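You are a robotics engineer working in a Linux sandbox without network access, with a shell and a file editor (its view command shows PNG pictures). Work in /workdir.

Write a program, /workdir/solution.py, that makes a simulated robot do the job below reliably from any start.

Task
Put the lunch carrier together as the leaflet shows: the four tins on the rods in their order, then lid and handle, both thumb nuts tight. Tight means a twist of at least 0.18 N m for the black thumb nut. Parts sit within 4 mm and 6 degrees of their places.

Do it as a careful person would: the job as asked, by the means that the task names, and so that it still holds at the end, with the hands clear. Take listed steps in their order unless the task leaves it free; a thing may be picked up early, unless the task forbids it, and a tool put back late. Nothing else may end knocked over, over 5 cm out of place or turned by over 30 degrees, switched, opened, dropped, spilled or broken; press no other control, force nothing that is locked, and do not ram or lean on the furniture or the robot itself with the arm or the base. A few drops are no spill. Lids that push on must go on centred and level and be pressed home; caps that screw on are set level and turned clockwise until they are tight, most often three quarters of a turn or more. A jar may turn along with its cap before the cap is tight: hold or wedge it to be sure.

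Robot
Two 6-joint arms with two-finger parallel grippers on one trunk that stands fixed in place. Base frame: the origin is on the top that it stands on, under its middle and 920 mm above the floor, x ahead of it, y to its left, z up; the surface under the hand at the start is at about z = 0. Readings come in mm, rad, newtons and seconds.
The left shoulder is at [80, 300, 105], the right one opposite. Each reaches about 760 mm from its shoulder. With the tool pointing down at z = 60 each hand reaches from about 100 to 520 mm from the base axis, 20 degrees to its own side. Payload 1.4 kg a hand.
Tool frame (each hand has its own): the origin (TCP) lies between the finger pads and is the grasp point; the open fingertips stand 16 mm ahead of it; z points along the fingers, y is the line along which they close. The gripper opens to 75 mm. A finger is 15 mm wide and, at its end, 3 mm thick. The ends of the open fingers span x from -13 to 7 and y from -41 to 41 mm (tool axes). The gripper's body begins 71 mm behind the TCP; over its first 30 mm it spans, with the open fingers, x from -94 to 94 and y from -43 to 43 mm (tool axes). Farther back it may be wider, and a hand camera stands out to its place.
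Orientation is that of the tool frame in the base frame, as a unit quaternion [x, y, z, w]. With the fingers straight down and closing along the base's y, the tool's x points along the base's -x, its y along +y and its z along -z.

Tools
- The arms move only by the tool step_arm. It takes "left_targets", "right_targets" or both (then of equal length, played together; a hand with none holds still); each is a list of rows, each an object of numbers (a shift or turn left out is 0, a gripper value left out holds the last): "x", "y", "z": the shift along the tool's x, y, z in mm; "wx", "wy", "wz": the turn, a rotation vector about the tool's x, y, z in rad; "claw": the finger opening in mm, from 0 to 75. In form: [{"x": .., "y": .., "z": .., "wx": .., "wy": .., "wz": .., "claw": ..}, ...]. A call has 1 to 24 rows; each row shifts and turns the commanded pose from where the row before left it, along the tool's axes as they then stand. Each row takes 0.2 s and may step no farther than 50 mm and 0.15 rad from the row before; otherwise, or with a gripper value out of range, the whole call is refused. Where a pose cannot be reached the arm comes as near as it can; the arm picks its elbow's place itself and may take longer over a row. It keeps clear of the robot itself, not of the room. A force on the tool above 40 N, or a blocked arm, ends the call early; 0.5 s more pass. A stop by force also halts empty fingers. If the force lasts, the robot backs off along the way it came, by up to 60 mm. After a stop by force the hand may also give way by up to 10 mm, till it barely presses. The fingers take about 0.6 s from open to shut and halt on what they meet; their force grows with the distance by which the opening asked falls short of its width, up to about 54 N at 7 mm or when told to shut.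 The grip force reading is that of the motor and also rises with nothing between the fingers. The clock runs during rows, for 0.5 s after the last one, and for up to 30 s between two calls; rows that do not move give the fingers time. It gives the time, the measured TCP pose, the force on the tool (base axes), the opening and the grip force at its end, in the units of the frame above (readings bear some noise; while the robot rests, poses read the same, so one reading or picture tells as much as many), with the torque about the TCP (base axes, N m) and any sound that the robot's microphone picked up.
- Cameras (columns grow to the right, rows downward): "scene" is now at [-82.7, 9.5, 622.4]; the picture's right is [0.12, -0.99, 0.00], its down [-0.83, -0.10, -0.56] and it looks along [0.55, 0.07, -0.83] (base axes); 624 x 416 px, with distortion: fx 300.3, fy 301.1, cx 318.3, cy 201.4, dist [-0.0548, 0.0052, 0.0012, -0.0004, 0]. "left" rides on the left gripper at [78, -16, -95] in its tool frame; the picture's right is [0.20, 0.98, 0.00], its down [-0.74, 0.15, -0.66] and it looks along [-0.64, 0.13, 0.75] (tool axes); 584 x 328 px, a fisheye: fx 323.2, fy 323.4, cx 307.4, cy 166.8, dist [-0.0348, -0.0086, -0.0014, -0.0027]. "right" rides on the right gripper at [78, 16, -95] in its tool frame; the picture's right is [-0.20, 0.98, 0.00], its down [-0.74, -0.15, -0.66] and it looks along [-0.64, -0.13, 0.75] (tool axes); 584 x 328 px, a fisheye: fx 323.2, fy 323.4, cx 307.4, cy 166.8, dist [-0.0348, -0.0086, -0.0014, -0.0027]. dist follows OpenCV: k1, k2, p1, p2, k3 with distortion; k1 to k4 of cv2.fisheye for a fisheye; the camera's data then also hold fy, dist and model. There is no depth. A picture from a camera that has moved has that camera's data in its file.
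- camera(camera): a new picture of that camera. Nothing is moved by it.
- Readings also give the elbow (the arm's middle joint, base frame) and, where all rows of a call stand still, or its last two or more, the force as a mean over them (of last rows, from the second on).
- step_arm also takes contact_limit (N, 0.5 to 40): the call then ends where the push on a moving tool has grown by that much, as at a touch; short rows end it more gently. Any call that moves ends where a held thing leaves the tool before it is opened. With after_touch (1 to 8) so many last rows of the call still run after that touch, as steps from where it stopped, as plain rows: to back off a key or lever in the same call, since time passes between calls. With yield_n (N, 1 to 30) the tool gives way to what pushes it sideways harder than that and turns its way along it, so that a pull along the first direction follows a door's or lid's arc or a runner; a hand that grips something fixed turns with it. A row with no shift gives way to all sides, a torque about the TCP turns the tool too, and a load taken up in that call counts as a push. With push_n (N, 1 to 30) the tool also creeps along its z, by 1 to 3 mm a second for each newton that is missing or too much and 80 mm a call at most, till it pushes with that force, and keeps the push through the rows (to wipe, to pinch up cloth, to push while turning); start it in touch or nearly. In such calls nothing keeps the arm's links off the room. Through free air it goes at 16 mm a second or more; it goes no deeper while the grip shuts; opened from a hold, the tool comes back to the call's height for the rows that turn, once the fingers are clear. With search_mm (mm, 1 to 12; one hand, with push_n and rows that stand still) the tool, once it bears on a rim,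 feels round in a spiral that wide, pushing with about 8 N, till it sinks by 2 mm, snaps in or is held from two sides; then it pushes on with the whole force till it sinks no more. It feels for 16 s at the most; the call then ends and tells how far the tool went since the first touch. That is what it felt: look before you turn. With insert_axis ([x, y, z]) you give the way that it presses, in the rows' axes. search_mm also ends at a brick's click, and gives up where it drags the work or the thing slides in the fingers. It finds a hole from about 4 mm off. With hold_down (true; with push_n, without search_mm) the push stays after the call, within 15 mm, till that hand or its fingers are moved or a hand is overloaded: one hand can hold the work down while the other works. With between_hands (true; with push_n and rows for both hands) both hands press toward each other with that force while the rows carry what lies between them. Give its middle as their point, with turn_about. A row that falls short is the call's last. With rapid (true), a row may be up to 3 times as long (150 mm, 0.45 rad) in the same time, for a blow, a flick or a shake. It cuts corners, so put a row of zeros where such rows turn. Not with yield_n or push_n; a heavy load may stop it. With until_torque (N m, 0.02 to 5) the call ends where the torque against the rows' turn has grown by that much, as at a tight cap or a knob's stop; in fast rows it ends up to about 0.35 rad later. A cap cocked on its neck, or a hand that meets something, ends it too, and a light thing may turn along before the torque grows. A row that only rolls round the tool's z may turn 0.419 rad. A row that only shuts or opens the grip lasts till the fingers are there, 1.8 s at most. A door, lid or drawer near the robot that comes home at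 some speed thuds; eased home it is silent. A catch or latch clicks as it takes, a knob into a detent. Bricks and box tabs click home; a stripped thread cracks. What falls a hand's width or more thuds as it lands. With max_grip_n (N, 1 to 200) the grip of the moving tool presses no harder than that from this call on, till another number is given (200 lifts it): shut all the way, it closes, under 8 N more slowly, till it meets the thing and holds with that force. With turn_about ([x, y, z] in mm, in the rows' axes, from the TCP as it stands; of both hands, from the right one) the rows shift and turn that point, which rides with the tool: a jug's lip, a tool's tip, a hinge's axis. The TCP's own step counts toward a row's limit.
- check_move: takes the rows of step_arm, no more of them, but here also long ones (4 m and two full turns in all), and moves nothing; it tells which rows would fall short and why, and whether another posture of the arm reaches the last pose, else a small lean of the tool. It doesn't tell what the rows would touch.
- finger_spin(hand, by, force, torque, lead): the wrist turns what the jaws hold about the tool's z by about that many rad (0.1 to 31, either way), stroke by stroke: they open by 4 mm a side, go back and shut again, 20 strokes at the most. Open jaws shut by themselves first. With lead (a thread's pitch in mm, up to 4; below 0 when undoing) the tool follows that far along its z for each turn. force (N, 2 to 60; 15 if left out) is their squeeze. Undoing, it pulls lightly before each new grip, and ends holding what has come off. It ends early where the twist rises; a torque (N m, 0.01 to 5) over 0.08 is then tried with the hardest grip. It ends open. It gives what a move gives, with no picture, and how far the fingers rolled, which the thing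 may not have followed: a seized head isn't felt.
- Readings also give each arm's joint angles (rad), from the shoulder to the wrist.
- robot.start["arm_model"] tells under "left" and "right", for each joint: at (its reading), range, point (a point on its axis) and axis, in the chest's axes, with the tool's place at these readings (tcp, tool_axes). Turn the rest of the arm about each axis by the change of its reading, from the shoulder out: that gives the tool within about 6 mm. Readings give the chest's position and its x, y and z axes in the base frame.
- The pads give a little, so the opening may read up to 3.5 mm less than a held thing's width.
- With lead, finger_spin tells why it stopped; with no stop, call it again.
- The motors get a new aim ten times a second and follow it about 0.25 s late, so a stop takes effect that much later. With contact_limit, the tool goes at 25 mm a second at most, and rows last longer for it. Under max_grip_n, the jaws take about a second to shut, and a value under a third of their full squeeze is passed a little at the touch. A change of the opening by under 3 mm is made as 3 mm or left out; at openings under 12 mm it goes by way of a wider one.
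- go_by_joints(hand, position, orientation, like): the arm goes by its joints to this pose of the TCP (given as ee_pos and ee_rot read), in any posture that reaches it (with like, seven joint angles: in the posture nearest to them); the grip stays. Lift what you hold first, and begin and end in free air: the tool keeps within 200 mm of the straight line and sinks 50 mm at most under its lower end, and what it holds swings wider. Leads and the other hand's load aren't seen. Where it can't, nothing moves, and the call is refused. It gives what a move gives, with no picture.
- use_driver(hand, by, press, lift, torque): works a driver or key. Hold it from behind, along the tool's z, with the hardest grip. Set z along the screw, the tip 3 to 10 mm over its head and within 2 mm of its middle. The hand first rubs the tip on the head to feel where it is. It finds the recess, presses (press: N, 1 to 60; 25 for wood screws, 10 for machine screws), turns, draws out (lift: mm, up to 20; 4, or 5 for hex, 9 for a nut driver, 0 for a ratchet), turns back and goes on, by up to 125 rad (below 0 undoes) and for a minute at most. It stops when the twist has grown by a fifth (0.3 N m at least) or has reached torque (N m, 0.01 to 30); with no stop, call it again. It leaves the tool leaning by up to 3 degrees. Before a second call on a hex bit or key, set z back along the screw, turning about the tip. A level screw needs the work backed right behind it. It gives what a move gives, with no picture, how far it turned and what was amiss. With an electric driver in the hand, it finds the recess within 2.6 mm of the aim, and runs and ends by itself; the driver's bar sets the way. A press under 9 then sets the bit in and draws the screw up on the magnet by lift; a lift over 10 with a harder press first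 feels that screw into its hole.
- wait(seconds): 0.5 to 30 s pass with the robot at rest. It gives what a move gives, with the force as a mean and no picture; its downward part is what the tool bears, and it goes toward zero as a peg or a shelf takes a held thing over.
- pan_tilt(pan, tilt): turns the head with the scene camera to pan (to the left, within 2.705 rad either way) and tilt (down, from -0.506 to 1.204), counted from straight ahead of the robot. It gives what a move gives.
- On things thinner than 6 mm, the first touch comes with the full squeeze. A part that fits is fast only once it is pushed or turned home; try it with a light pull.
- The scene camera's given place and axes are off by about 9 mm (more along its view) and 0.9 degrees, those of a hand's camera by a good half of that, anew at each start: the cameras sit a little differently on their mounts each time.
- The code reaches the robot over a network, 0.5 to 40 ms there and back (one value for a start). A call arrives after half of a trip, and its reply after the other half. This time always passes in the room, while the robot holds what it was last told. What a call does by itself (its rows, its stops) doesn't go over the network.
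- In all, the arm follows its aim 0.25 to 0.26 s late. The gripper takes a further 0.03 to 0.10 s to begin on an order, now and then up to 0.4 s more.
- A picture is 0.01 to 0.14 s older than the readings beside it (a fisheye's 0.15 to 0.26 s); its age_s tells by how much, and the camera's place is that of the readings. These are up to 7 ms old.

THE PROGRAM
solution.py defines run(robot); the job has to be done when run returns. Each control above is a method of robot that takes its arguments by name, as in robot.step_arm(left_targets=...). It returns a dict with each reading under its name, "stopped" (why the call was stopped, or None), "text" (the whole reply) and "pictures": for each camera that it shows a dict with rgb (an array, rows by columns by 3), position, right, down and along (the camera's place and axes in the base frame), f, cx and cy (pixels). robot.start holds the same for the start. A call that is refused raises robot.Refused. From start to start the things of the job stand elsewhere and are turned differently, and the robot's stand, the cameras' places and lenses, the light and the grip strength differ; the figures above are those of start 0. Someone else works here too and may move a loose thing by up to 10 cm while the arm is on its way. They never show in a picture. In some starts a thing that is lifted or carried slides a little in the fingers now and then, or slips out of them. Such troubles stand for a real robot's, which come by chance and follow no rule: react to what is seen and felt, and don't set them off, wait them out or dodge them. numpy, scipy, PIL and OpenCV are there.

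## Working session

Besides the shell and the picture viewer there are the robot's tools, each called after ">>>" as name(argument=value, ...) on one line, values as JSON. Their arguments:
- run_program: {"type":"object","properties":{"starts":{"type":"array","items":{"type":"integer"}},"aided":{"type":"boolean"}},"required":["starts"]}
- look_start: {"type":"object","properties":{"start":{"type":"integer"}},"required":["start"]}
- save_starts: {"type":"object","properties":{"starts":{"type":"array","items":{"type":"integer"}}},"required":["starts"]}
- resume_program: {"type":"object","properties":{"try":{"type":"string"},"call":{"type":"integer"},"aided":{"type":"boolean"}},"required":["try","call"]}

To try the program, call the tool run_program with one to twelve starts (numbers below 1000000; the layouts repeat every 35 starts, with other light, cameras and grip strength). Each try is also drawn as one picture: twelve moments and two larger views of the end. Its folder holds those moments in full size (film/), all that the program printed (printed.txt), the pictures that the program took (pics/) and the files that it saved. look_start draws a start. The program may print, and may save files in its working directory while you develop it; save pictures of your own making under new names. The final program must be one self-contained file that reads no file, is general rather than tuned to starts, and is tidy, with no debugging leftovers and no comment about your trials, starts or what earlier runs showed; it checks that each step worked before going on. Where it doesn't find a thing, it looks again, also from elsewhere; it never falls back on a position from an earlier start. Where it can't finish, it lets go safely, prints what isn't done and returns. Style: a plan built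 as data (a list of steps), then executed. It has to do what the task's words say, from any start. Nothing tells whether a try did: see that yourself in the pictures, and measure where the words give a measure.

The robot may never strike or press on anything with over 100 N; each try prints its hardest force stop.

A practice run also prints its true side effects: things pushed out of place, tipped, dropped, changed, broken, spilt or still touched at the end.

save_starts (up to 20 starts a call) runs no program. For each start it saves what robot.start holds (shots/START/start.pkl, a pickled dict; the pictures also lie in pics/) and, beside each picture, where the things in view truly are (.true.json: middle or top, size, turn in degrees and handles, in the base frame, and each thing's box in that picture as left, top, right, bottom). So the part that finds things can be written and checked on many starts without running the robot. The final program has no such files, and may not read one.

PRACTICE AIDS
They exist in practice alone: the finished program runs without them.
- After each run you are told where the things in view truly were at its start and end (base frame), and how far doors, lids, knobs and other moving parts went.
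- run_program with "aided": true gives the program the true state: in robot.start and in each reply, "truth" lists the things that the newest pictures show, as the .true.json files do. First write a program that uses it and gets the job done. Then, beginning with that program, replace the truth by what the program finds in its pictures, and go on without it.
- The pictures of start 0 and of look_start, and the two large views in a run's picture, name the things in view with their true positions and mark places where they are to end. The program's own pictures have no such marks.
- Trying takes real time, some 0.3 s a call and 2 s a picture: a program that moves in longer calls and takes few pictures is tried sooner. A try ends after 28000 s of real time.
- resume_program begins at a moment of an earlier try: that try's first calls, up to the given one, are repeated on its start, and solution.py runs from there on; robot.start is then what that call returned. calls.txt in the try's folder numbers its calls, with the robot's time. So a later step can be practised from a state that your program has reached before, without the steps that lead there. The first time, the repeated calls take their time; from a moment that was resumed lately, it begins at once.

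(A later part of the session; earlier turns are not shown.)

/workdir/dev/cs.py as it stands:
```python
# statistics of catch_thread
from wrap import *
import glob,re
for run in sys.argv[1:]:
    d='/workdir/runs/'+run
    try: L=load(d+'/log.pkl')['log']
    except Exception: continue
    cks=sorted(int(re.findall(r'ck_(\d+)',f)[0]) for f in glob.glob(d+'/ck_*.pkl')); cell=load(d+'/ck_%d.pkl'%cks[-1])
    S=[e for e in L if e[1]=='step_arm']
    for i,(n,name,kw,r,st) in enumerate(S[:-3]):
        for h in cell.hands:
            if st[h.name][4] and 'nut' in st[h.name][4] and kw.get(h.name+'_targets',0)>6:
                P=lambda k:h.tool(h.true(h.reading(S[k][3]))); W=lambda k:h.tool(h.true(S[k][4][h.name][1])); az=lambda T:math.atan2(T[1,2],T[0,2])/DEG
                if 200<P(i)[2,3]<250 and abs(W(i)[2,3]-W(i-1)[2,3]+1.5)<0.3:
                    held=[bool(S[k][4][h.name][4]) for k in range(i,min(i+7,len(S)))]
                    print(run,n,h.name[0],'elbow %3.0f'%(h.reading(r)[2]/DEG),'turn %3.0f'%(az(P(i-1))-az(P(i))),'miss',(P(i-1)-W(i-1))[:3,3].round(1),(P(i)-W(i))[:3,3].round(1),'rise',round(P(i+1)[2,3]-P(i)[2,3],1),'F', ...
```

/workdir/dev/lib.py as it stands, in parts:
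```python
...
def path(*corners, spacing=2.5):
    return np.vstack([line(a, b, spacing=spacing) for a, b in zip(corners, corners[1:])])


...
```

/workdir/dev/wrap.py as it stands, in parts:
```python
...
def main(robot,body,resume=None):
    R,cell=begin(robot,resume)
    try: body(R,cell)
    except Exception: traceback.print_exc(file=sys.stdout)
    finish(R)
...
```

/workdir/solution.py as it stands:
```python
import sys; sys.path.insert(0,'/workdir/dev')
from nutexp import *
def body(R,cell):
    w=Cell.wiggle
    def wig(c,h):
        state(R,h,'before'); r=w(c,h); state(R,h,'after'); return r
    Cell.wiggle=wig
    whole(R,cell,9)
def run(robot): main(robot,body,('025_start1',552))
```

```bash
cat /tmp/bash_jobs.1000/598ae3864d7f/stdout; cd /workdir; cat dev/wrap.py dev/nutexp.py | head -120; cat dev/build.py
```

```text
7:JOINT_LOW = np.array([-2.5, -1.536, 0.42, -1.536, -1.535, -2.059])
102:        return np.nan_to_num(np.minimum((read - JOINT_LOW) * [1, 1, 0.4, 1, 1, 1], JOINT_HIGH - read).min(-1), nan=-1.)
2 [397  87] bl:l wh:r aside wh:l re:l gr:l li:r aside li:l ha:r aside ha:l nu:l w45 nu:r w45 W85 | 893s robot 61s cpu
3 [366  87] fr:l fr:l bl:l wh:r re:l [m17 8s put_on_rods] gr:l li:r ha:r aside ha:l nu:l w45 nu:r w45 W75 | 863s robot 73s cpu
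4 [317 127] fr:l bl:l wh:l re:l gr:l li:r ha:l nu:l w45 nu:r w45 W80 | 762s robot 56s cpu
5 [348  93] fr:l fr:l bl:l wh:r aside wh:l re:l gr:l li:r ha:r nu:l w45 nu:r w45 W70 | 861s robot 56s cpu
6 [310  76] fr:l bl:l wh:r aside wh:l re:l gr:l li:r ha:r nu:l w45 nu:r w45 W80 | 807s robot 50s cpu
9 [358 136] fr:l bl:l wh:r aside wh:l re:l gr:l li:r aside li:l ha:r aside ha:l nu:l w45 nu:r w45 W80 | 898s robot 68s cpu
11 [396  92] bl:l wh:r aside wh:l re:l gr:l li:r aside li:l ha:r aside ha:l nu:l w45 nu:r w45 W80 | 884s robot 60s cpu
12 [349 107] fr:l fr:l bl:l wh:r re:l gr:l li:r ha:r aside ha:l nu:l w45 nu:r w45 W85 | 859s robot 80s cpu
13 [307  81] fr:l bl:l wh:r aside wh:l re:l gr:l li:r ha:r nu:l w45 nu:r w45 W80 | 793s robot 60s cpu
14 [354  83] bl:l [m17 10s put_on_rods] wh:r aside wh:l re:l gr:l [m17 11s put_on_rods] li:r ha:r nu:l w45 nu:r w45 W80 | 797s robot 74s cpu
15 [348 119] fr:l fr:l bl:l [m17 10s put_on_rods] wh:r aside wh:l re:l gr:l [m17 8s put_on_rods] li:r aside li:l ha:r aside ha:l nu:l w45 nu:r w45 W75 | 971s robot 88s cpu
16 [403  74] bl:l wh:r aside wh:l re:l gr:l li:r aside li:l ha:r aside ha:l nu:l w45 nu:r w45 W95 | 883s robot 62s cpu
17 [310 115] fr:l bl:l wh:r re:l gr:l li:r ha:r nu:l w45 nu:r w40 W70 | 746s robot 52s cpu
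18 [295  42] bl:l wh:r re:l [m17 8s put_on_rods] gr:l li:r ha:r nu:l w45 nu:r w45 W95 | 768s robot 55s cpu
21 [315  99] fr:l bl:l wh:r aside wh:l re:l gr:l li:r ha:r nu:l w45 nu:r w45 W75 | 789s robot 47s cpu
22 [364 139] fr:l fr:l bl:l wh:r aside wh:l re:l gr:l li:r aside li:l ha:l nu:l w45 nu:r w45 W85 | 878s robot 65s cpu
23 [438  47] bl:l [m11 14s put_on_rods] wh:r aside wh:l re:l gr:l li:r aside li:l ha:r aside ha:l nu:r aside nu:l w45 nu:r w45 W90 | 888s robot 63s cpu
24 [432 107] bl:l wh:r aside wh:l re:l gr:l li:r aside li:l ha:r aside ha:l nu:l w45 nu:r w45 W85 | 857s robot 50s cpu
25 [367 161] fr:l fr:l bl:l aside [m11 17s put_aside] bl:l wh:r aside wh:l re:l gr:l li:r aside li:l ha:r aside ha:l nu:l w45 nu:r w45 W80 | 977s robot 83s cpu
26 [343  71] bl:l wh:r re:l gr:l [m17 10s put_on_rods] li:r ha:r nu:l w45 nu:r w45 W95 | 786s robot 59s cpu
27 [347 110] fr:l fr:l bl:l wh:r aside wh:l re:l gr:l li:r ha:r aside ha:l nu:l w45 nu:r w45 W75 | 878s robot 63s cpu
28 [328 104] fr:l bl:l wh:r aside wh:l re:l gr:l li:r ha:r nu:l w45 nu:r w45 W75 | 819s robot 66s cpu
29 [352 190] bl:l wh:r aside wh:l re:l gr:l [m17 12s put_on_rods] li:r aside li:l ha:r aside ha:l nu:l w45 nu:r w45 W70 | 870s robot 66s cpu
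30 [385  96] bl:l [m17 8s put_on_rods] wh:r aside wh:l re:l [m11 19s put_on_rods] gr:l [m11 18s put_on_rods] li:r aside li:l ha:r aside ha:l nu:l w45 nu:r w45 W85 | 892s robot 102s cpu
31 [406 149] bl:l wh:r aside wh:l re:l gr:l li:r aside li:l ha:r aside ha:l nu:l w45 nu:r w45 W75 | 915s robot 61s cpu
32 [304  46] fr:l bl:l wh:r re:l gr:l li:r ha:r nu:l w45 nu:r w45 W75 | 768s robot 61s cpu
33 [337  94] fr:l bl:l wh:r aside wh:l re:l gr:l li:r ha:r nu:l w45 nu:r w45 W80 | 807s robot 68s cpu
import sys, os, pickle, time, traceback, copy, json
sys.path.insert(0,'/workdir/dev')
import lib
from lib import *
np.set_printoptions(precision=2,suppress=True,linewidth=200)
def ps(T): return '(%.1f %.1f %.1f yaw %.2f tilt %.2f)'%(*T[:3,3],yaw_of(T)/DEG,tilt_of(T)/DEG)
SHAPES={n:getattr(lib,n) for n in ('TIN','FRAME','LID','HANDLE','NUT','TRAY','UNSEEN')}
class Pk(pickle.Pickler):
    def persistent_id(s,o):
        for n,v in SHAPES.items():
            if o is v: return n
        if isinstance(o,Rec): return 'ROBOT'
class Un(pickle.Unpickler):
    def persistent_load(s,n): return SHAPES.get(n)
def off(t,F):
    p=carry(inverse(F.pose)@t.pose,t.shape.holes); return (p-np.sign(p[:,:1])*[80,0,0]-[0,0,222]).ravel()
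def dump(o,f):
    with open(f,'wb') as h: Pk(h).dump(o)
def load(f):
    with open(f,'rb') as h: L=Un(h).load()
    if isinstance(L,dict) and 'log' in L:
        import glob
        F=sorted((p for p in glob.glob(os.path.dirname(f)+'/pics/*.png') if '/000_' not in p),key=lambda p:int(p.split('/')[-1].split('_')[0])); N=[e[0] for e in L['log'] if e[1]=='camera']
        L['pics']=dict(zip(N[::-1],F[::-1]))
    return L
def extra(r): return [l for l in r['text'].split('\n') if not l.startswith(('hardest press','left_','right_','chest','head','time','left joints','right joints'))]
class Rec:
    def __init__(s,robot,n=0): s.r=robot; s.start=robot.start; s.Refused=robot.Refused; s.n=n; s.log=[]; s.cell=None; s.truth={}; s.nuts={}; s.last=robot.start; s.fits=[]; s.t0=time.time()
    def __getattr__(s,name):
        if name.startswith('__'): raise AttributeError(name)
        def f(**kw):
            r=getattr(s.r,name)(**kw); s.n+=1
            for t in r.get('truth') or []:
                s.truth[t['name']]=t
                if 'nut' in t['name'] and t['centre'][2]>200:
                    k=[k for k,o in s.nuts.items() if norm(np.subtract(o['centre'],t['centre']))<60]; s.nuts[k[0] if k else len(s.nuts)]=t
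            if 'left_ee_pos' in r:
                s.last=r
                if [l for l in extra(r) if not l.startswith('stops so far')]: print('   [%d]'%s.n,extra(r))
            st={h.name:(h.aim.copy(),h.wanted.copy(),h.heading.copy(),h.lead(h.wanted),h.held and h.held.name) for h in s.cell.hands} if s.cell else None
            s.log.append((s.n,name,{k:(len(v) if k.endswith('targets') else v) for k,v in kw.items()},{k:v for k,v in r.items() if k not in('pictures','text')},st)); return r
        return f
    def ck(s,tag=''):
        for h in s.cell.hands:
            if h.last_shot: h.last_shot.kept_gradients=None
        dump(s.cell,f'ck_{s.n}.pkl'); print('== checkpoint',s.n,tag,'t=%.0f real=%.0f cpu=%.0f mem=%d'%(s.last['time_s'],time.time()-s.t0,time.process_time(),__import__('resource').getrusage(0).ru_maxrss//1024))
def begin(robot,resume=None):
    R=Rec(robot)
    if resume: R.n=resume[1]; cell=load('/workdir/runs/%s/ck_%d.pkl'%resume); cell.robot=R
    else: cell=Cell(R)
    R.cell=cell; fit0=lib.best_fit
    def fit(shots,loose,things,*a,**kw):
        b=copy.copy(things); S=[copy.copy(x) for x in shots]; TT=[copy.copy(t) for t in things]; P=[t.pose for t in loose]
        for x in S: x.kept_gradients=x.rgb=None
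        ok=fit0(shots,loose,things,*a,**kw)
        R.fits.append(dict(n=R.n,shots=S,things=TT,loose={TT[things.index(t)]:v for t,v in loose.items()},args=a,kw=kw,after=[t.pose for t in loose],cams=[x.pose for x in shots],support=[t.support for t in loose]))
        for t,p in zip(loose,P): d=step_between(p,t.pose); print('   fit#%d [%d] %s %s moved'%(len(R.fits)-1,R.n,t.name,ps(t.pose)),(d[:3]/DEG).round(1),d[3:].round(1),'sup %.2f %.2f %.2f'%(*t.support,t.seen),'' if ok else 'NO',off(t,cell.frame).round(1) if len(loose)>1 and t.shape is not FRAME else '')
        return ok
    lib.best_fit=fit; sn=Cell.snap
    def snap(c,h): s=sn(c,h); s.number=R.n; return s
    Cell.snap=snap
    return R,cell
def finish(R): dump(dict(log=R.log,fits=R.fits),'log.pkl'); print(' '*2100)
def named(cell,n): return [t for t in cell.things if t.name==n][0]
def state(R,h,tag=''): print('  ',tag,'[%d]'%R.n,'miss',step_between(h.meant(),h.where())*[1/DEG,1/DEG,1/DEG,1,1,1],'F',R.last[h.name+'_force'],'T',R.last[h.name+'_torque'],'open',h.opening)
def main(robot,body,resume=None):
    R,cell=begin(robot,resume)
    try: body(R,cell)
    except Exception: traceback.print_exc(file=sys.stdout)
    finish(R)
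def tru(R,tag='',what=('nut',),cam='scene'):
    r=R.camera(camera=cam)
    print('  T',tag,[(t['name'][-5:],t['centre'],t['yaw'],t['tilt']) for t in r.get('truth') or [] if any(w in t['name'] for w in what)])
from wrap import *
import re
def start_no(): 
    m=re.findall(r'start(\d+)',os.getcwd()); return int(m[-1]) if m else 0
def hook(R):
    rg,st,gt,tw=lib.regrip,lib.stroke,lib.go_to_nuts,Turner.twist; rec={}
    def truth(): return ' '.join('(%.0f %.0f %.0f y%.0f t%.0f)'%(*t['centre'],t['yaw'],t['tilt']) for t in sorted(R.nuts.values(),key=lambda t:-t['centre'][1]))
    def twist(t):
        v=tw(t); rec.setdefault(t.hand.name[0],[]).append('%d:%d'%(round(t.turned(t.hand.where())/DEG),round(100*v))); return v
    def regrip(cell,T):
        rg(cell,T)
        print('  G [%d]'%R.n,' | '.join('%s left%.2f b%.1f off%s o%.1f'%(t.hand.name[0],t.turns_left(),t.beyond,(t.place-t.home)[:2,3].round(1),t.hand.opening) for t in T),'yaw %.1f'%(yaw_of(cell.frame.pose)/DEG%180),'TRUE',truth())
    def stroke(cell,T,hands,limit,*a):
        cell.T=T; rec.clear()
        if min(t.turns_left() for t in T)<0.3: R.ck('stroke')
        r=st(cell,T,hands,limit,*a); print('  S [%d] lim %.2f'%(R.n,limit),' | '.join(k+' '+' '.join(v) for k,v in sorted(rec.items())),'-> loose',[h.name[0] for h in r]); return r
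    def go(cell):
        T=gt(cell); print('turners',[(t.hand.name,round(t.tilt/DEG),round(t.first/DEG),round(t.width/DEG)) for t in T]); return T
    lib.regrip,lib.stroke,lib.go_to_nuts,Turner.twist=regrip,stroke,go,twist
def whole(R,cell,first=0):
    hook(R)
    for step in lib.PLAN[first:]:
        ok=carry_out(cell,*step); R.ck(step[0])
        if not ok: carry_out(cell,'let go',lib.clear_hands); print('NOT DONE'); return
    print('base',[np.median(h.twists[:10]).round(2) for h in cell.hands])
import glob,sys
parts=sorted(glob.glob('/workdir/src/[0-9]*.py'))
s=''.join(open(p).read() for p in parts)
open('/workdir/dev/lib.py','w').write(s)
if len(sys.argv)>1:
    open('/workdir/solution.py','w').write(s+''.join('\n\n'+open(f).read() for f in sys.argv[1:] if f!='final'))
```

```bash
cd /workdir; cp dev/lib.py bak/lib_028.py; cat > solution.py <<'E'
import sys; sys.path.insert(0,'/workdir/dev')
from nutexp import *
def run(robot): main(robot,whole)
E
du -sh runs; df -h /workdir | tail -1
```

```text
7.4G	runs
/dev/vda        252G  9.7G   72G  12% /
```

>>> run_program(starts=[15,16,21,25,28,30,32,34,54,90], aided=true)

```text
start 15: the program ran to its end; ended at 2715 s after 1261 calls; force stops 0; side effects: none; picture: runs/028_start15/film.png
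truly, at the start (base frame, mm): lunch carrier frame middle [346.0, 119.0, 111.0], turned 8.0 degrees; blue bean tin middle [461.0, 477.0, 30.0], turned -95.0 degrees; white rice tin middle [241.0, -256.0, 30.0], turned -109.0 degrees; red stew tin middle [247.0, 503.0, 30.0], turned -99.0 degrees; green salad tin middle [339.0, 361.0, 30.0], turned -97.0 degrees; lunch carrier lid middle [414.0, -308.0, 20.0], turned -104.0 degrees; carrying handle middle [447.0, -145.0, 36.0], turned -17.0 degrees; black thumb nut middle [316.0, -93.0, 13.0], turned 73.0 degrees; black thumb nut middle [252.0, -134.0, 13.0], turned 73.0 degrees; carrier parts tray middle [354.0, -227.0, 7.0], turned -107.0 degrees; food tin tray middle [346.0, 425.0, 7.0], turned -97.0 degrees; leaflet middle [697.0, -137.0, 133.0], turned -91.0 degrees
truly, at the end (base frame, mm): lunch carrier frame middle [333.0, 131.0, 111.0], turned 63.0 degrees; blue bean tin middle [334.0, 131.0, 32.0], turned -117.0 degrees; white rice tin middle [334.0, 130.0, 79.0], turned -117.0 degrees; red stew tin middle [333.0, 131.0, 126.0], turned 63.0 degrees; green salad tin middle [333.0, 132.0, 173.0], turned -117.0 degrees; lunch carrier lid middle [334.0, 132.0, 209.0], turned 63.0 degrees; carrying handle middle [333.0, 130.0, 239.0], turned 62.0 degrees; black thumb nut middle [296.0, 60.0, 222.0], turned -122.0 degrees; black thumb nut middle [370.0, 202.0, 222.0], turned -55.0 degrees; food tin tray middle [346.0, 426.0, 7.0], turned -97.0 degrees; carrier parts tray middle [354.0, -227.0, 7.0], turned -107.0 degrees
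f[ 0.1 -0.2] o25.5 yaw 70.7 TRUE (370 205 222 y-29 t0) (319 54 222 y-112 t0) (341 8 377 y83 t37)
  S [1252] lim 0.22 l 8:17 18:31 28:30 | r 6:37 13:42 -> loose []
Done: tighten both nuts
== checkpoint 1252 tighten both nuts t=2695 real=5326 cpu=291 mem=664
Done: take the hands clear
== checkpoint 1261 take the hands clear t=2715 real=5336 cpu=291 mem=664
base [np.float64(0.12), np.float64(0.07)]

start 16: the program ran to its end; ended at 2074 s after 990 calls; force stops 0; side effects: none; picture: runs/028_start16/film.png
truly, at the start (base frame, mm): lunch carrier frame middle [403.0, 74.0, 111.0], turned -83.0 degrees; blue bean tin middle [497.0, 512.0, 30.0], turned -72.0 degrees; white rice tin middle [254.0, -279.0, 30.0], turned -101.0 degrees; red stew tin middle [290.0, 450.0, 30.0], turned -75.0 degrees; green salad tin middle [431.0, 356.0, 30.0], turned -73.0 degrees; lunch carrier lid middle [433.0, -306.0, 20.0], turned -96.0 degrees; carrying handle middle [442.0, -141.0, 36.0], turned -9.0 degrees; black thumb nut middle [306.0, -107.0, 13.0], turned 81.0 degrees; black thumb nut middle [248.0, -157.0, 13.0], turned 81.0 degrees; carrier parts tray middle [362.0, -235.0, 7.0], turned -99.0 degrees; food tin tray middle [412.0, 419.0, 7.0], turned -73.0 degrees; leaflet middle [690.0, -140.0, 133.0], turned -88.0 degrees
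truly, at the end (base frame, mm): lunch carrier frame middle [413.0, 93.0, 111.0], turned -102.0 degrees; blue bean tin middle [415.0, 93.0, 32.0], turned -102.0 degrees; white rice tin middle [413.0, 92.0, 79.0], turned -102.0 degrees; red stew tin middle [413.0, 92.0, 126.0], turned -102.0 degrees; green salad tin middle [412.0, 92.0, 173.0], turned -102.0 degrees; lunch carrier lid middle [414.0, 92.0, 209.0], turned 78.0 degrees; carrying handle middle [414.0, 92.0, 239.0], turned 78.0 degrees; black thumb nut middle [430.0, 171.0, 222.0], turned -39.0 degrees; black thumb nut middle [396.0, 15.0, 222.0], turned -100.0 degrees; food tin tray middle [412.0, 419.0, 7.0], turned -73.0 degrees; carrier parts tray middle [362.0, -235.0, 7.0], turned -99.0 degrees
t-1.84 b1.5 off[-1.2 -0.6] o25.6 yaw 80.4 TRUE (429 172 222 y-36 t0) (340 72 275 y110 t10) (404 14 222 y-87 t0)
  S [981] lim 0.22 l 9:50 | r 6:36 16:38 -> loose []
Done: tighten both nuts
== checkpoint 981 tighten both nuts t=2055 real=4482 cpu=187 mem=650
Done: take the hands clear
== checkpoint 990 take the hands clear t=2074 real=4495 cpu=187 mem=650
base [np.float64(0.11), np.float64(0.11)]

start 21: the program ran to its end; ended at 2301 s after 1094 calls; force stops 0; side effects: none; picture: runs/028_start21/film.png
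truly, at the start (base frame, mm): lunch carrier frame middle [437.0, 118.0, 111.0], turned -4.0 degrees; blue bean tin middle [428.0, 513.0, 30.0], turned -74.0 degrees; white rice tin middle [243.0, -286.0, 30.0], turned -99.0 degrees; red stew tin middle [218.0, 460.0, 30.0], turned -78.0 degrees; green salad tin middle [355.0, 360.0, 30.0], turned -76.0 degrees; lunch carrier lid middle [422.0, -307.0, 20.0], turned -94.0 degrees; carrying handle middle [426.0, -141.0, 36.0], turned -7.0 degrees; black thumb nut middle [288.0, -112.0, 13.0], turned 83.0 degrees; black thumb nut middle [232.0, -164.0, 13.0], turned 83.0 degrees; carrier parts tray middle [349.0, -238.0, 7.0], turned -97.0 degrees; food tin tray middle [339.0, 423.0, 7.0], turned -76.0 degrees; leaflet middle [728.0, -189.0, 133.0], turned -93.0 degrees
truly, at the end (base frame, mm): lunch carrier frame middle [313.0, 94.0, 111.0], turned -58.0 degrees; blue bean tin middle [314.0, 95.0, 32.0], turned -58.0 degrees; white rice tin middle [313.0, 94.0, 79.0], turned 122.0 degrees; red stew tin middle [312.0, 94.0, 126.0], turned 122.0 degrees; green salad tin middle [312.0, 94.0, 173.0], turned -58.0 degrees; lunch carrier lid middle [312.0, 95.0, 209.0], turned -57.0 degrees; carrying handle middle [312.0, 95.0, 239.0], turned -57.0 degrees; black thumb nut middle [270.0, 162.0, 222.0], turned -96.0 degrees; black thumb nut middle [355.0, 27.0, 222.0], turned 52.0 degrees; food tin tray middle [339.0, 423.0, 7.0], turned -76.0 degrees; carrier parts tray middle [349.0, -238.0, 7.0], turned -97.0 degrees
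ft-2.09 b-1.2 off[1.5 4.2] o25.6 yaw 126.4 TRUE (271 157 222 y-92 t0) (366 28 222 y64 t0) (271 9 391 y50 t32)
  S [1085] lim 0.22 l 6:55 | r 6:26 17:51 -> loose []
Done: tighten both nuts
== checkpoint 1085 tighten both nuts t=2280 real=5043 cpu=259 mem=645
Done: take the hands clear
== checkpoint 1094 take the hands clear t=2301 real=5057 cpu=260 mem=645
base [np.float64(0.07), np.float64(0.1)]

start 25: the program ran to its end; ended at 2615 s after 1244 calls; force stops 0; side effects: none; picture: runs/028_start25/film.png
truly, at the start (base frame, mm): lunch carrier frame middle [415.0, 161.0, 111.0], turned -159.0 degrees; blue bean tin middle [489.0, 519.0, 30.0], turned -105.0 degrees; white rice tin middle [298.0, -248.0, 30.0], turned -92.0 degrees; red stew tin middle [282.0, 581.0, 30.0], turned -109.0 degrees; green salad tin middle [348.0, 426.0, 30.0], turned -107.0 degrees; lunch carrier lid middle [478.0, -245.0, 20.0], turned -86.0 degrees; carrying handle middle [461.0, -81.0, 36.0], turned 1.0 degrees; black thumb nut middle [321.0, -70.0, 13.0], turned 91.0 degrees; black thumb nut middle [271.0, -128.0, 13.0], turned 91.0 degrees; carrier parts tray middle [397.0, -187.0, 7.0], turned -89.0 degrees; food tin tray middle [367.0, 488.0, 7.0], turned -107.0 degrees; leaflet middle [771.0, -60.0, 133.0], turned -92.0 degrees
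truly, at the end (base frame, mm): lunch carrier frame middle [347.0, 179.0, 111.0], turned -110.0 degrees; blue bean tin middle [348.0, 178.0, 32.0], turned 71.0 degrees; white rice tin middle [348.0, 178.0, 79.0], turned -110.0 degrees; red stew tin middle [348.0, 178.0, 126.0], turned 71.0 degrees; green salad tin middle [347.0, 179.0, 172.0], turned -109.0 degrees; lunch carrier lid middle [348.0, 180.0, 209.0], turned -109.0 degrees; carrying handle middle [348.0, 177.0, 239.0], turned 70.0 degrees; black thumb nut middle [374.0, 254.0, 222.0], turned -44.0 degrees; black thumb nut middle [321.0, 103.0, 222.0], turned -56.0 degrees; food tin tray middle [367.0, 488.0, 7.0], turned -107.0 degrees; red tape gun middle [294.0, -801.0, 29.0], turned 10.0 degrees; carrier parts tray middle [397.0, -187.0, 7.0], turned -89.0 degrees
9.5 TRUE (369 251 222 y-34 t0) (356 233 329 y146 t16) (339 94 222 y-42 t0) (357 -31 359 y116 t27)
  S [1235] lim 0.22 l 9:31 18:19 28:52 | r 6:36 14:41 -> loose []
Done: tighten both nuts
== checkpoint 1235 tighten both nuts t=2595 real=5275 cpu=272 mem=656
Done: take the hands clear
== checkpoint 1244 take the hands clear t=2615 real=5284 cpu=272 mem=656
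base [np.float64(0.13), np.float64(0.1)]

start 28: the program ran to its end; ended at 2419 s after 1149 calls; force stops 0; side effects: none; picture: runs/028_start28/film.png
truly, at the start (base frame, mm): lunch carrier frame middle [401.0, 122.0, 111.0], turned -13.0 degrees; blue bean tin middle [452.0, 467.0, 30.0], turned -102.0 degrees; white rice tin middle [268.0, -226.0, 30.0], turned -105.0 degrees; red stew tin middle [242.0, 516.0, 30.0], turned -105.0 degrees; green salad tin middle [318.0, 364.0, 30.0], turned -103.0 degrees; lunch carrier lid middle [444.0, -265.0, 20.0], turned -99.0 degrees; carrying handle middle [465.0, -100.0, 36.0], turned -12.0 degrees; black thumb nut middle [331.0, -58.0, 13.0], turned 78.0 degrees; black thumb nut middle [270.0, -103.0, 13.0], turned 78.0 degrees; carrier parts tray middle [379.0, -189.0, 7.0], turned -102.0 degrees; food tin tray middle [332.0, 428.0, 7.0], turned -103.0 degrees; leaflet middle [745.0, -130.0, 133.0], turned -86.0 degrees
truly, at the end (base frame, mm): lunch carrier frame middle [321.0, 100.0, 111.0], turned -59.0 degrees; blue bean tin middle [321.0, 100.0, 32.0], turned 121.0 degrees; white rice tin middle [321.0, 99.0, 79.0], turned -58.0 degrees; red stew tin middle [321.0, 99.0, 126.0], turned 121.0 degrees; green salad tin middle [322.0, 99.0, 173.0], turned 121.0 degrees; lunch carrier lid middle [320.0, 100.0, 209.0], turned -59.0 degrees; carrying handle middle [320.0, 100.0, 239.0], turned -59.0 degrees; black thumb nut middle [280.0, 168.0, 222.0], turned -95.0 degrees; black thumb nut middle [362.0, 31.0, 222.0], turned -86.0 degrees; food tin tray middle [332.0, 428.0, 7.0], turned -103.0 degrees
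o25.5 yaw 125.0 TRUE (278 163 222 y-60 t0) (196 41 347 y44 t35) (369 31 222 y-61 t0)
  S [1140] lim 0.22 l 7:12 17:16 25:47 36:47 | r 8:-7 17:22 26:45 -> loose []
Done: tighten both nuts
== checkpoint 1140 tighten both nuts t=2398 real=4997 cpu=273 mem=631
Done: take the hands clear
== checkpoint 1149 take the hands clear t=2419 real=5012 cpu=273 mem=631
base [np.float64(0.12), np.float64(0.11)]

start 30: the program ran to its end; ended at 2395 s after 1142 calls; force stops 0; side effects: none; picture: runs/028_start30/film.png
truly, at the start (base frame, mm): lunch carrier frame middle [385.0, 96.0, 111.0], turned -90.0 degrees; blue bean tin middle [442.0, 513.0, 30.0], turned -80.0 degrees; white rice tin middle [275.0, -325.0, 30.0], turned -77.0 degrees; red stew tin middle [229.0, 481.0, 30.0], turned -84.0 degrees; green salad tin middle [355.0, 369.0, 30.0], turned -82.0 degrees; lunch carrier lid middle [448.0, -275.0, 20.0], turned -71.0 degrees; carrying handle middle [388.0, -121.0, 36.0], turned 16.0 degrees; black thumb nut middle [249.0, -147.0, 13.0], turned 106.0 degrees; black thumb nut middle [217.0, -217.0, 13.0], turned 106.0 degrees; carrier parts tray middle [354.0, -240.0, 7.0], turned -74.0 degrees; food tin tray middle [345.0, 433.0, 7.0], turned -81.0 degrees; leaflet middle [765.0, -177.0, 133.0], turned -94.0 degrees
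truly, at the end (base frame, mm): lunch carrier frame middle [373.0, 106.0, 111.0], turned -105.0 degrees; blue bean tin middle [373.0, 106.0, 32.0], turned -104.0 degrees; white rice tin middle [374.0, 106.0, 79.0], turned -105.0 degrees; red stew tin middle [374.0, 105.0, 126.0], turned 75.0 degrees; green salad tin middle [374.0, 105.0, 173.0], turned -105.0 degrees; lunch carrier lid middle [373.0, 105.0, 209.0], turned 75.0 degrees; carrying handle middle [374.0, 105.0, 239.0], turned 75.0 degrees; black thumb nut middle [394.0, 184.0, 222.0], turned 71.0 degrees; black thumb nut middle [353.0, 29.0, 222.0], turned -83.0 degrees; food tin tray middle [345.0, 433.0, 7.0], turned -81.0 degrees; carrier parts tray middle [354.0, -240.0, 7.0], turned -74.0 degrees
yaw 82.5 TRUE (327 197 294 y-178 t28) (395 182 222 y83 t0) (371 24 222 y-68 t0) (221 -55 264 y125 t20)
  S [1133] lim 0.22 l 9:26 18:30 | r 4:45 14:49 -> loose []
Done: tighten both nuts
== checkpoint 1133 tighten both nuts t=2376 real=4761 cpu=215 mem=651
Done: take the hands clear
== checkpoint 1142 take the hands clear t=2395 real=4774 cpu=215 mem=651
base [np.float64(0.11), np.float64(0.09)]

start 32: the program ran to its end; ended at 2424 s after 1162 calls; force stops 0; side effects: none; picture: runs/028_start32/film.png
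truly, at the start (base frame, mm): lunch carrier frame middle [378.0, 61.0, 111.0], turned -16.0 degrees; blue bean tin middle [524.0, 409.0, 30.0], turned -104.0 degrees; white rice tin middle [269.0, -325.0, 30.0], turned -91.0 degrees; red stew tin middle [316.0, 468.0, 30.0], turned -108.0 degrees; green salad tin middle [385.0, 313.0, 30.0], turned -106.0 degrees; lunch carrier lid middle [448.0, -319.0, 20.0], turned -85.0 degrees; carrying handle middle [427.0, -154.0, 36.0], turned 2.0 degrees; black thumb nut middle [287.0, -147.0, 13.0], turned 92.0 degrees; black thumb nut middle [239.0, -206.0, 13.0], turned 92.0 degrees; carrier parts tray middle [366.0, -262.0, 7.0], turned -88.0 degrees; food tin tray middle [403.0, 376.0, 7.0], turned -106.0 degrees; leaflet middle [746.0, -209.0, 133.0], turned -94.0 degrees
truly, at the end (base frame, mm): lunch carrier frame middle [303.0, 41.0, 111.0], turned -63.0 degrees; blue bean tin middle [303.0, 42.0, 32.0], turned 118.0 degrees; white rice tin middle [304.0, 42.0, 79.0], turned -63.0 degrees; red stew tin middle [304.0, 41.0, 126.0], turned 117.0 degrees; green salad tin middle [303.0, 41.0, 173.0], turned -62.0 degrees; lunch carrier lid middle [303.0, 41.0, 209.0], turned -62.0 degrees; carrying handle middle [303.0, 42.0, 239.0], turned -62.0 degrees; black thumb nut middle [340.0, -30.0, 222.0], turned -105.0 degrees; black thumb nut middle [266.0, 112.0, 222.0], turned 18.0 degrees; food tin tray middle [403.0, 376.0, 7.0], turned -106.0 degrees; carrier parts tray middle [366.0, -262.0, 7.0], turned -88.0 degrees
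0.9 off[-0.3  5.9] o25.6 yaw 127.9 TRUE (255 101 222 y27 t0) (232 37 258 y151 t9) (351 -27 222 y-91 t0)
  S [1153] lim 0.22 l 7:24 14:60 | r 6:44 14:35 -> loose []
Done: tighten both nuts
== checkpoint 1153 tighten both nuts t=2404 real=5116 cpu=257 mem=627
Done: take the hands clear
== checkpoint 1162 take the hands clear t=2424 real=5131 cpu=258 mem=627
base [np.float64(0.1), np.float64(0.08)]

start 34: the program ran to its end; ended at 2116 s after 1014 calls; force stops 0; side effects: none; picture: runs/028_start34/film.png
truly, at the start (base frame, mm): lunch carrier frame middle [354.0, 215.0, 111.0], turned 90.0 degrees; blue bean tin middle [491.0, 623.0, 30.0], turned -74.0 degrees; white rice tin middle [229.0, -141.0, 30.0], turned -104.0 degrees; red stew tin middle [282.0, 570.0, 30.0], turned -78.0 degrees; green salad tin middle [418.0, 471.0, 30.0], turned -76.0 degrees; lunch carrier lid middle [406.0, -176.0, 20.0], turned -98.0 degrees; carrying handle middle [424.0, -12.0, 36.0], turned -11.0 degrees; black thumb nut middle [289.0, 29.0, 13.0], turned 79.0 degrees; black thumb nut middle [229.0, -18.0, 13.0], turned 79.0 degrees; carrier parts tray middle [339.0, -102.0, 7.0], turned -101.0 degrees; food tin tray middle [402.0, 534.0, 7.0], turned -76.0 degrees; leaflet middle [744.0, 15.0, 133.0], turned -95.0 degrees
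truly, at the end (base frame, mm): lunch carrier frame middle [344.0, 198.0, 111.0], turned 80.0 degrees; blue bean tin middle [344.0, 198.0, 32.0], turned -100.0 degrees; white rice tin middle [345.0, 197.0, 79.0], turned -100.0 degrees; red stew tin middle [343.0, 198.0, 126.0], turned -100.0 degrees; green salad tin middle [344.0, 199.0, 173.0], turned -100.0 degrees; lunch carrier lid middle [344.0, 200.0, 209.0], turned -100.0 degrees; carrying handle middle [345.0, 197.0, 239.0], turned -100.0 degrees; black thumb nut middle [358.0, 277.0, 222.0], turned -14.0 degrees; black thumb nut middle [329.0, 120.0, 222.0], turned -118.0 degrees; food tin tray middle [402.0, 534.0, 7.0], turned -76.0 degrees; red tape gun middle [294.0, -751.0, 29.0], turned 10.0 degrees
truly, parts that move: brown carton left top flap turns from 90 (shut) to 0 (open) degrees: 0 at the start, 0 to 0 on the way, 0 at the end; brown carton left wall turns from 90 (shut) to 0 (open) degrees: 2 at the start, 2 to 2 on the way, 2 at the end
93 b-2.0 off[-0.4  1.2] o25.1 yaw 85.1 TRUE (356 280 222 y-8 t0) (236 175 332 y91 t18) (343 121 222 y-105 t0)
  S [1005] lim 0.22 l 9:58 | r 6:25 15:57 -> loose []
Done: tighten both nuts
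== checkpoint 1005 tighten both nuts t=2096 real=4824 cpu=212 mem=629
Done: take the hands clear
== checkpoint 1014 take the hands clear t=2116 real=4837 cpu=212 mem=629
base [np.float64(0.1), np.float64(0.09)]

start 54: the simulator could not run this start; take another

start 90: the program ran to its end; ended at 3316 s after 1683 calls; force stops 0; side effects: none; picture: runs/028_start90/film.png
truly, at the start (base frame, mm): lunch carrier frame middle [285.0, 223.0, 111.0], turned 166.0 degrees; blue bean tin middle [409.0, 602.0, 30.0], turned -93.0 degrees; white rice tin middle [210.0, -127.0, 30.0], turned -90.0 degrees; red stew tin middle [194.0, 620.0, 30.0], turned -97.0 degrees; green salad tin middle [290.0, 481.0, 30.0], turned -95.0 degrees; lunch carrier lid middle [390.0, -119.0, 20.0], turned -85.0 degrees; carrying handle middle [368.0, 45.0, 36.0], turned 2.0 degrees; black thumb nut middle [228.0, 52.0, 13.0], turned 92.0 degrees; black thumb nut middle [180.0, -8.0, 13.0], turned 92.0 degrees; carrier parts tray middle [308.0, -63.0, 7.0], turned -88.0 degrees; leaflet middle [685.0, -81.0, 133.0], turned -96.0 degrees; food tin tray middle [296.0, 546.0, 7.0], turned -95.0 degrees; red tape gun middle [244.0, -701.0, 29.0], turned 10.0 degrees
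truly, at the end (base frame, mm): lunch carrier frame middle [359.0, 273.0, 111.0], turned -117.0 degrees; blue bean tin middle [360.0, 273.0, 32.0], turned -116.0 degrees; white rice tin middle [360.0, 273.0, 79.0], turned -117.0 degrees; red stew tin middle [359.0, 272.0, 126.0], turned -117.0 degrees; green salad tin middle [359.0, 273.0, 173.0], turned -117.0 degrees; lunch carrier lid middle [359.0, 274.0, 209.0], turned -116.0 degrees; carrying handle middle [360.0, 272.0, 239.0], turned -117.0 degrees; black thumb nut middle [395.0, 345.0, 222.0], turned 13.0 degrees; black thumb nut middle [323.0, 202.0, 222.0], turned -34.0 degrees; food tin tray middle [296.0, 546.0, 7.0], turned -95.0 degrees; red tape gun middle [244.0, -701.0, 29.0], turned 10.0 degrees
truly, parts that move: brown carton left wall turns from 90 (shut) to 0 (open) degrees: 2 at the start, 2 to 2 on the way, 2 at the end; brown carton left top flap turns from 90 (shut) to 0 (open) degrees: 0 at the start, 0 to 0 on the way, 0 at the end; brown carton left bottom flap turns from 90 (shut) to 0 (open) degrees: 0 at the start, 0 to 0 on the way, 0 at the end; brown carton front top flap turns from 90 (shut) to 0 (open) degrees: 0 at the start, 0 to 0 on the way, 0 at the end
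-1.6  1.1] o25.4 yaw 73.2 TRUE (392 345 222 y22 t0) (299 238 253 y121 t16) (341 193 222 y-22 t0)
  S [1674] lim 0.22 l 8:21 18:37 28:66 | r 6:35 14:54 -> loose []
Done: tighten both nuts
== checkpoint 1674 tighten both nuts t=3295 real=6141 cpu=351 mem=622
Done: take the hands clear
== checkpoint 1683 take the hands clear t=3316 real=6153 cpu=351 mem=622
base [np.float64(0.09), np.float64(0.13)]
```

```bash
cd /workdir; for d in runs/028_*; do echo "== $d"; grep -E "^(Could not|Not seen|While|NOT DONE|Traceback|turners)|   \[[0-9]+\] \[" $d/printed.txt 2>/dev/null | cut -c1-200 | head -20; done; python3 dev/cs.py runs/028_start{15,16,21,25,28,30,32,34,90} 2>&1 | tail -40
```

```text
== runs/028_start15
Could not start the left nut: the second nut is not where it was
Could not start the left nut: the first nut is not where it was
turners [('left', 75, -2, 70), ('right', 85, 88, 70)]
turners [('left', 75, -12, 60), ('right', 85, 85, 60)]
== runs/028_start16
turners [('left', 85, 13, 95), ('right', 85, 100, 95)]
turners [('left', 85, 8, 90), ('right', 85, 95, 90)]
turners [('left', 85, 3, 85), ('right', 85, 90, 85)]
turners [('left', 75, -7, 75), ('right', 85, 82, 75)]
== runs/028_start21
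Could not put the white tin on the rods: the white tin is not where it was
turners [('right', 85, 112, 75), ('left', 75, 5, 75)]
== runs/028_start25
turners [('left', 85, 18, 80), ('right', 85, 100, 80)]
turners [('left', 85, 8, 70), ('right', 85, 90, 70)]
turners [('left', 85, -2, 60), ('right', 85, 87, 60)]
== runs/028_start28
Could not put the lid on the rods: the lid is not where it was
turners [('right', 85, 108, 75), ('left', 65, 8, 75)]
== runs/028_start30
   [281] ['stopped in row 6 (left hand): the held thing left the tool; the commanded pose is now the measured one']
Could not put the green tin on the rods: the fingers don't hold the green tin
Could not start the left nut: the second nut is not where it was
   [644] ["left hand out of reach, approached as far as the arm can: row 2 (row 2: the arm would meet the robot's body; short by 5.0 mm and 0.0 rad)"]
Could not start the left nut: the hand met something on its way to the second nut
turners [('left', 85, 3, 80), ('right', 85, 93, 80)]
turners [('left', 85, -2, 75), ('right', 85, 88, 75)]
== runs/028_start32
Could not put the blue tin on the rods: the blue tin doesn't sit in its place
Could not start the left nut: the second nut is not where it was
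Could not start the left nut: nothing of the second nut is in view
turners [('right', 85, 103, 65), ('left', 75, -12, 65)]
== runs/028_start34
turners [('left', 85, 8, 65), ('right', 85, 95, 65)]
turners [('left', 85, 3, 60), ('right', 85, 90, 60)]
== runs/028_start90
   [297] ['right hand out of reach, approached as far as the arm can: row 5 (row 5: the arm would meet the other arm; short by 4.0 mm and 0.0 rad)', 'the right forearm leant on something, up to 5 N']
Could not stand the frame within reach of both hands: the right arm stopped on its way: out of reach
   [298] ['the right forearm leant on something, up to 5 N']
   [299] ['the right forearm leant on something, up to 6 N']
   [300] ['right hand out of reach, approached as far as the arm can: row 4 (row 4: the arm would meet the other arm; short by 9.0 mm and 0.035 rad)', 'the right forearm leant on something, up to 9 N'
Could not stand the frame within reach of both hands: the right arm stopped on its way: out of reach
   [301] ['the right forearm leant on something, up to 4 N']
   [368] ['the right forearm leant on something, up to 6 N']
   [370] ['the right forearm leant on something, up to 8 N']
   [882] ["left hand out of reach, approached as far as the arm can: row 1 (row 1: the arm can't take that pose from this posture; short by 0.0 mm and 0.052 rad)"]
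turners [('left', 75, -8, 45), ('right', 85, 82, 45)]
turners [('left', 75, -12, 40), ('right', 85, 80, 40)]
```

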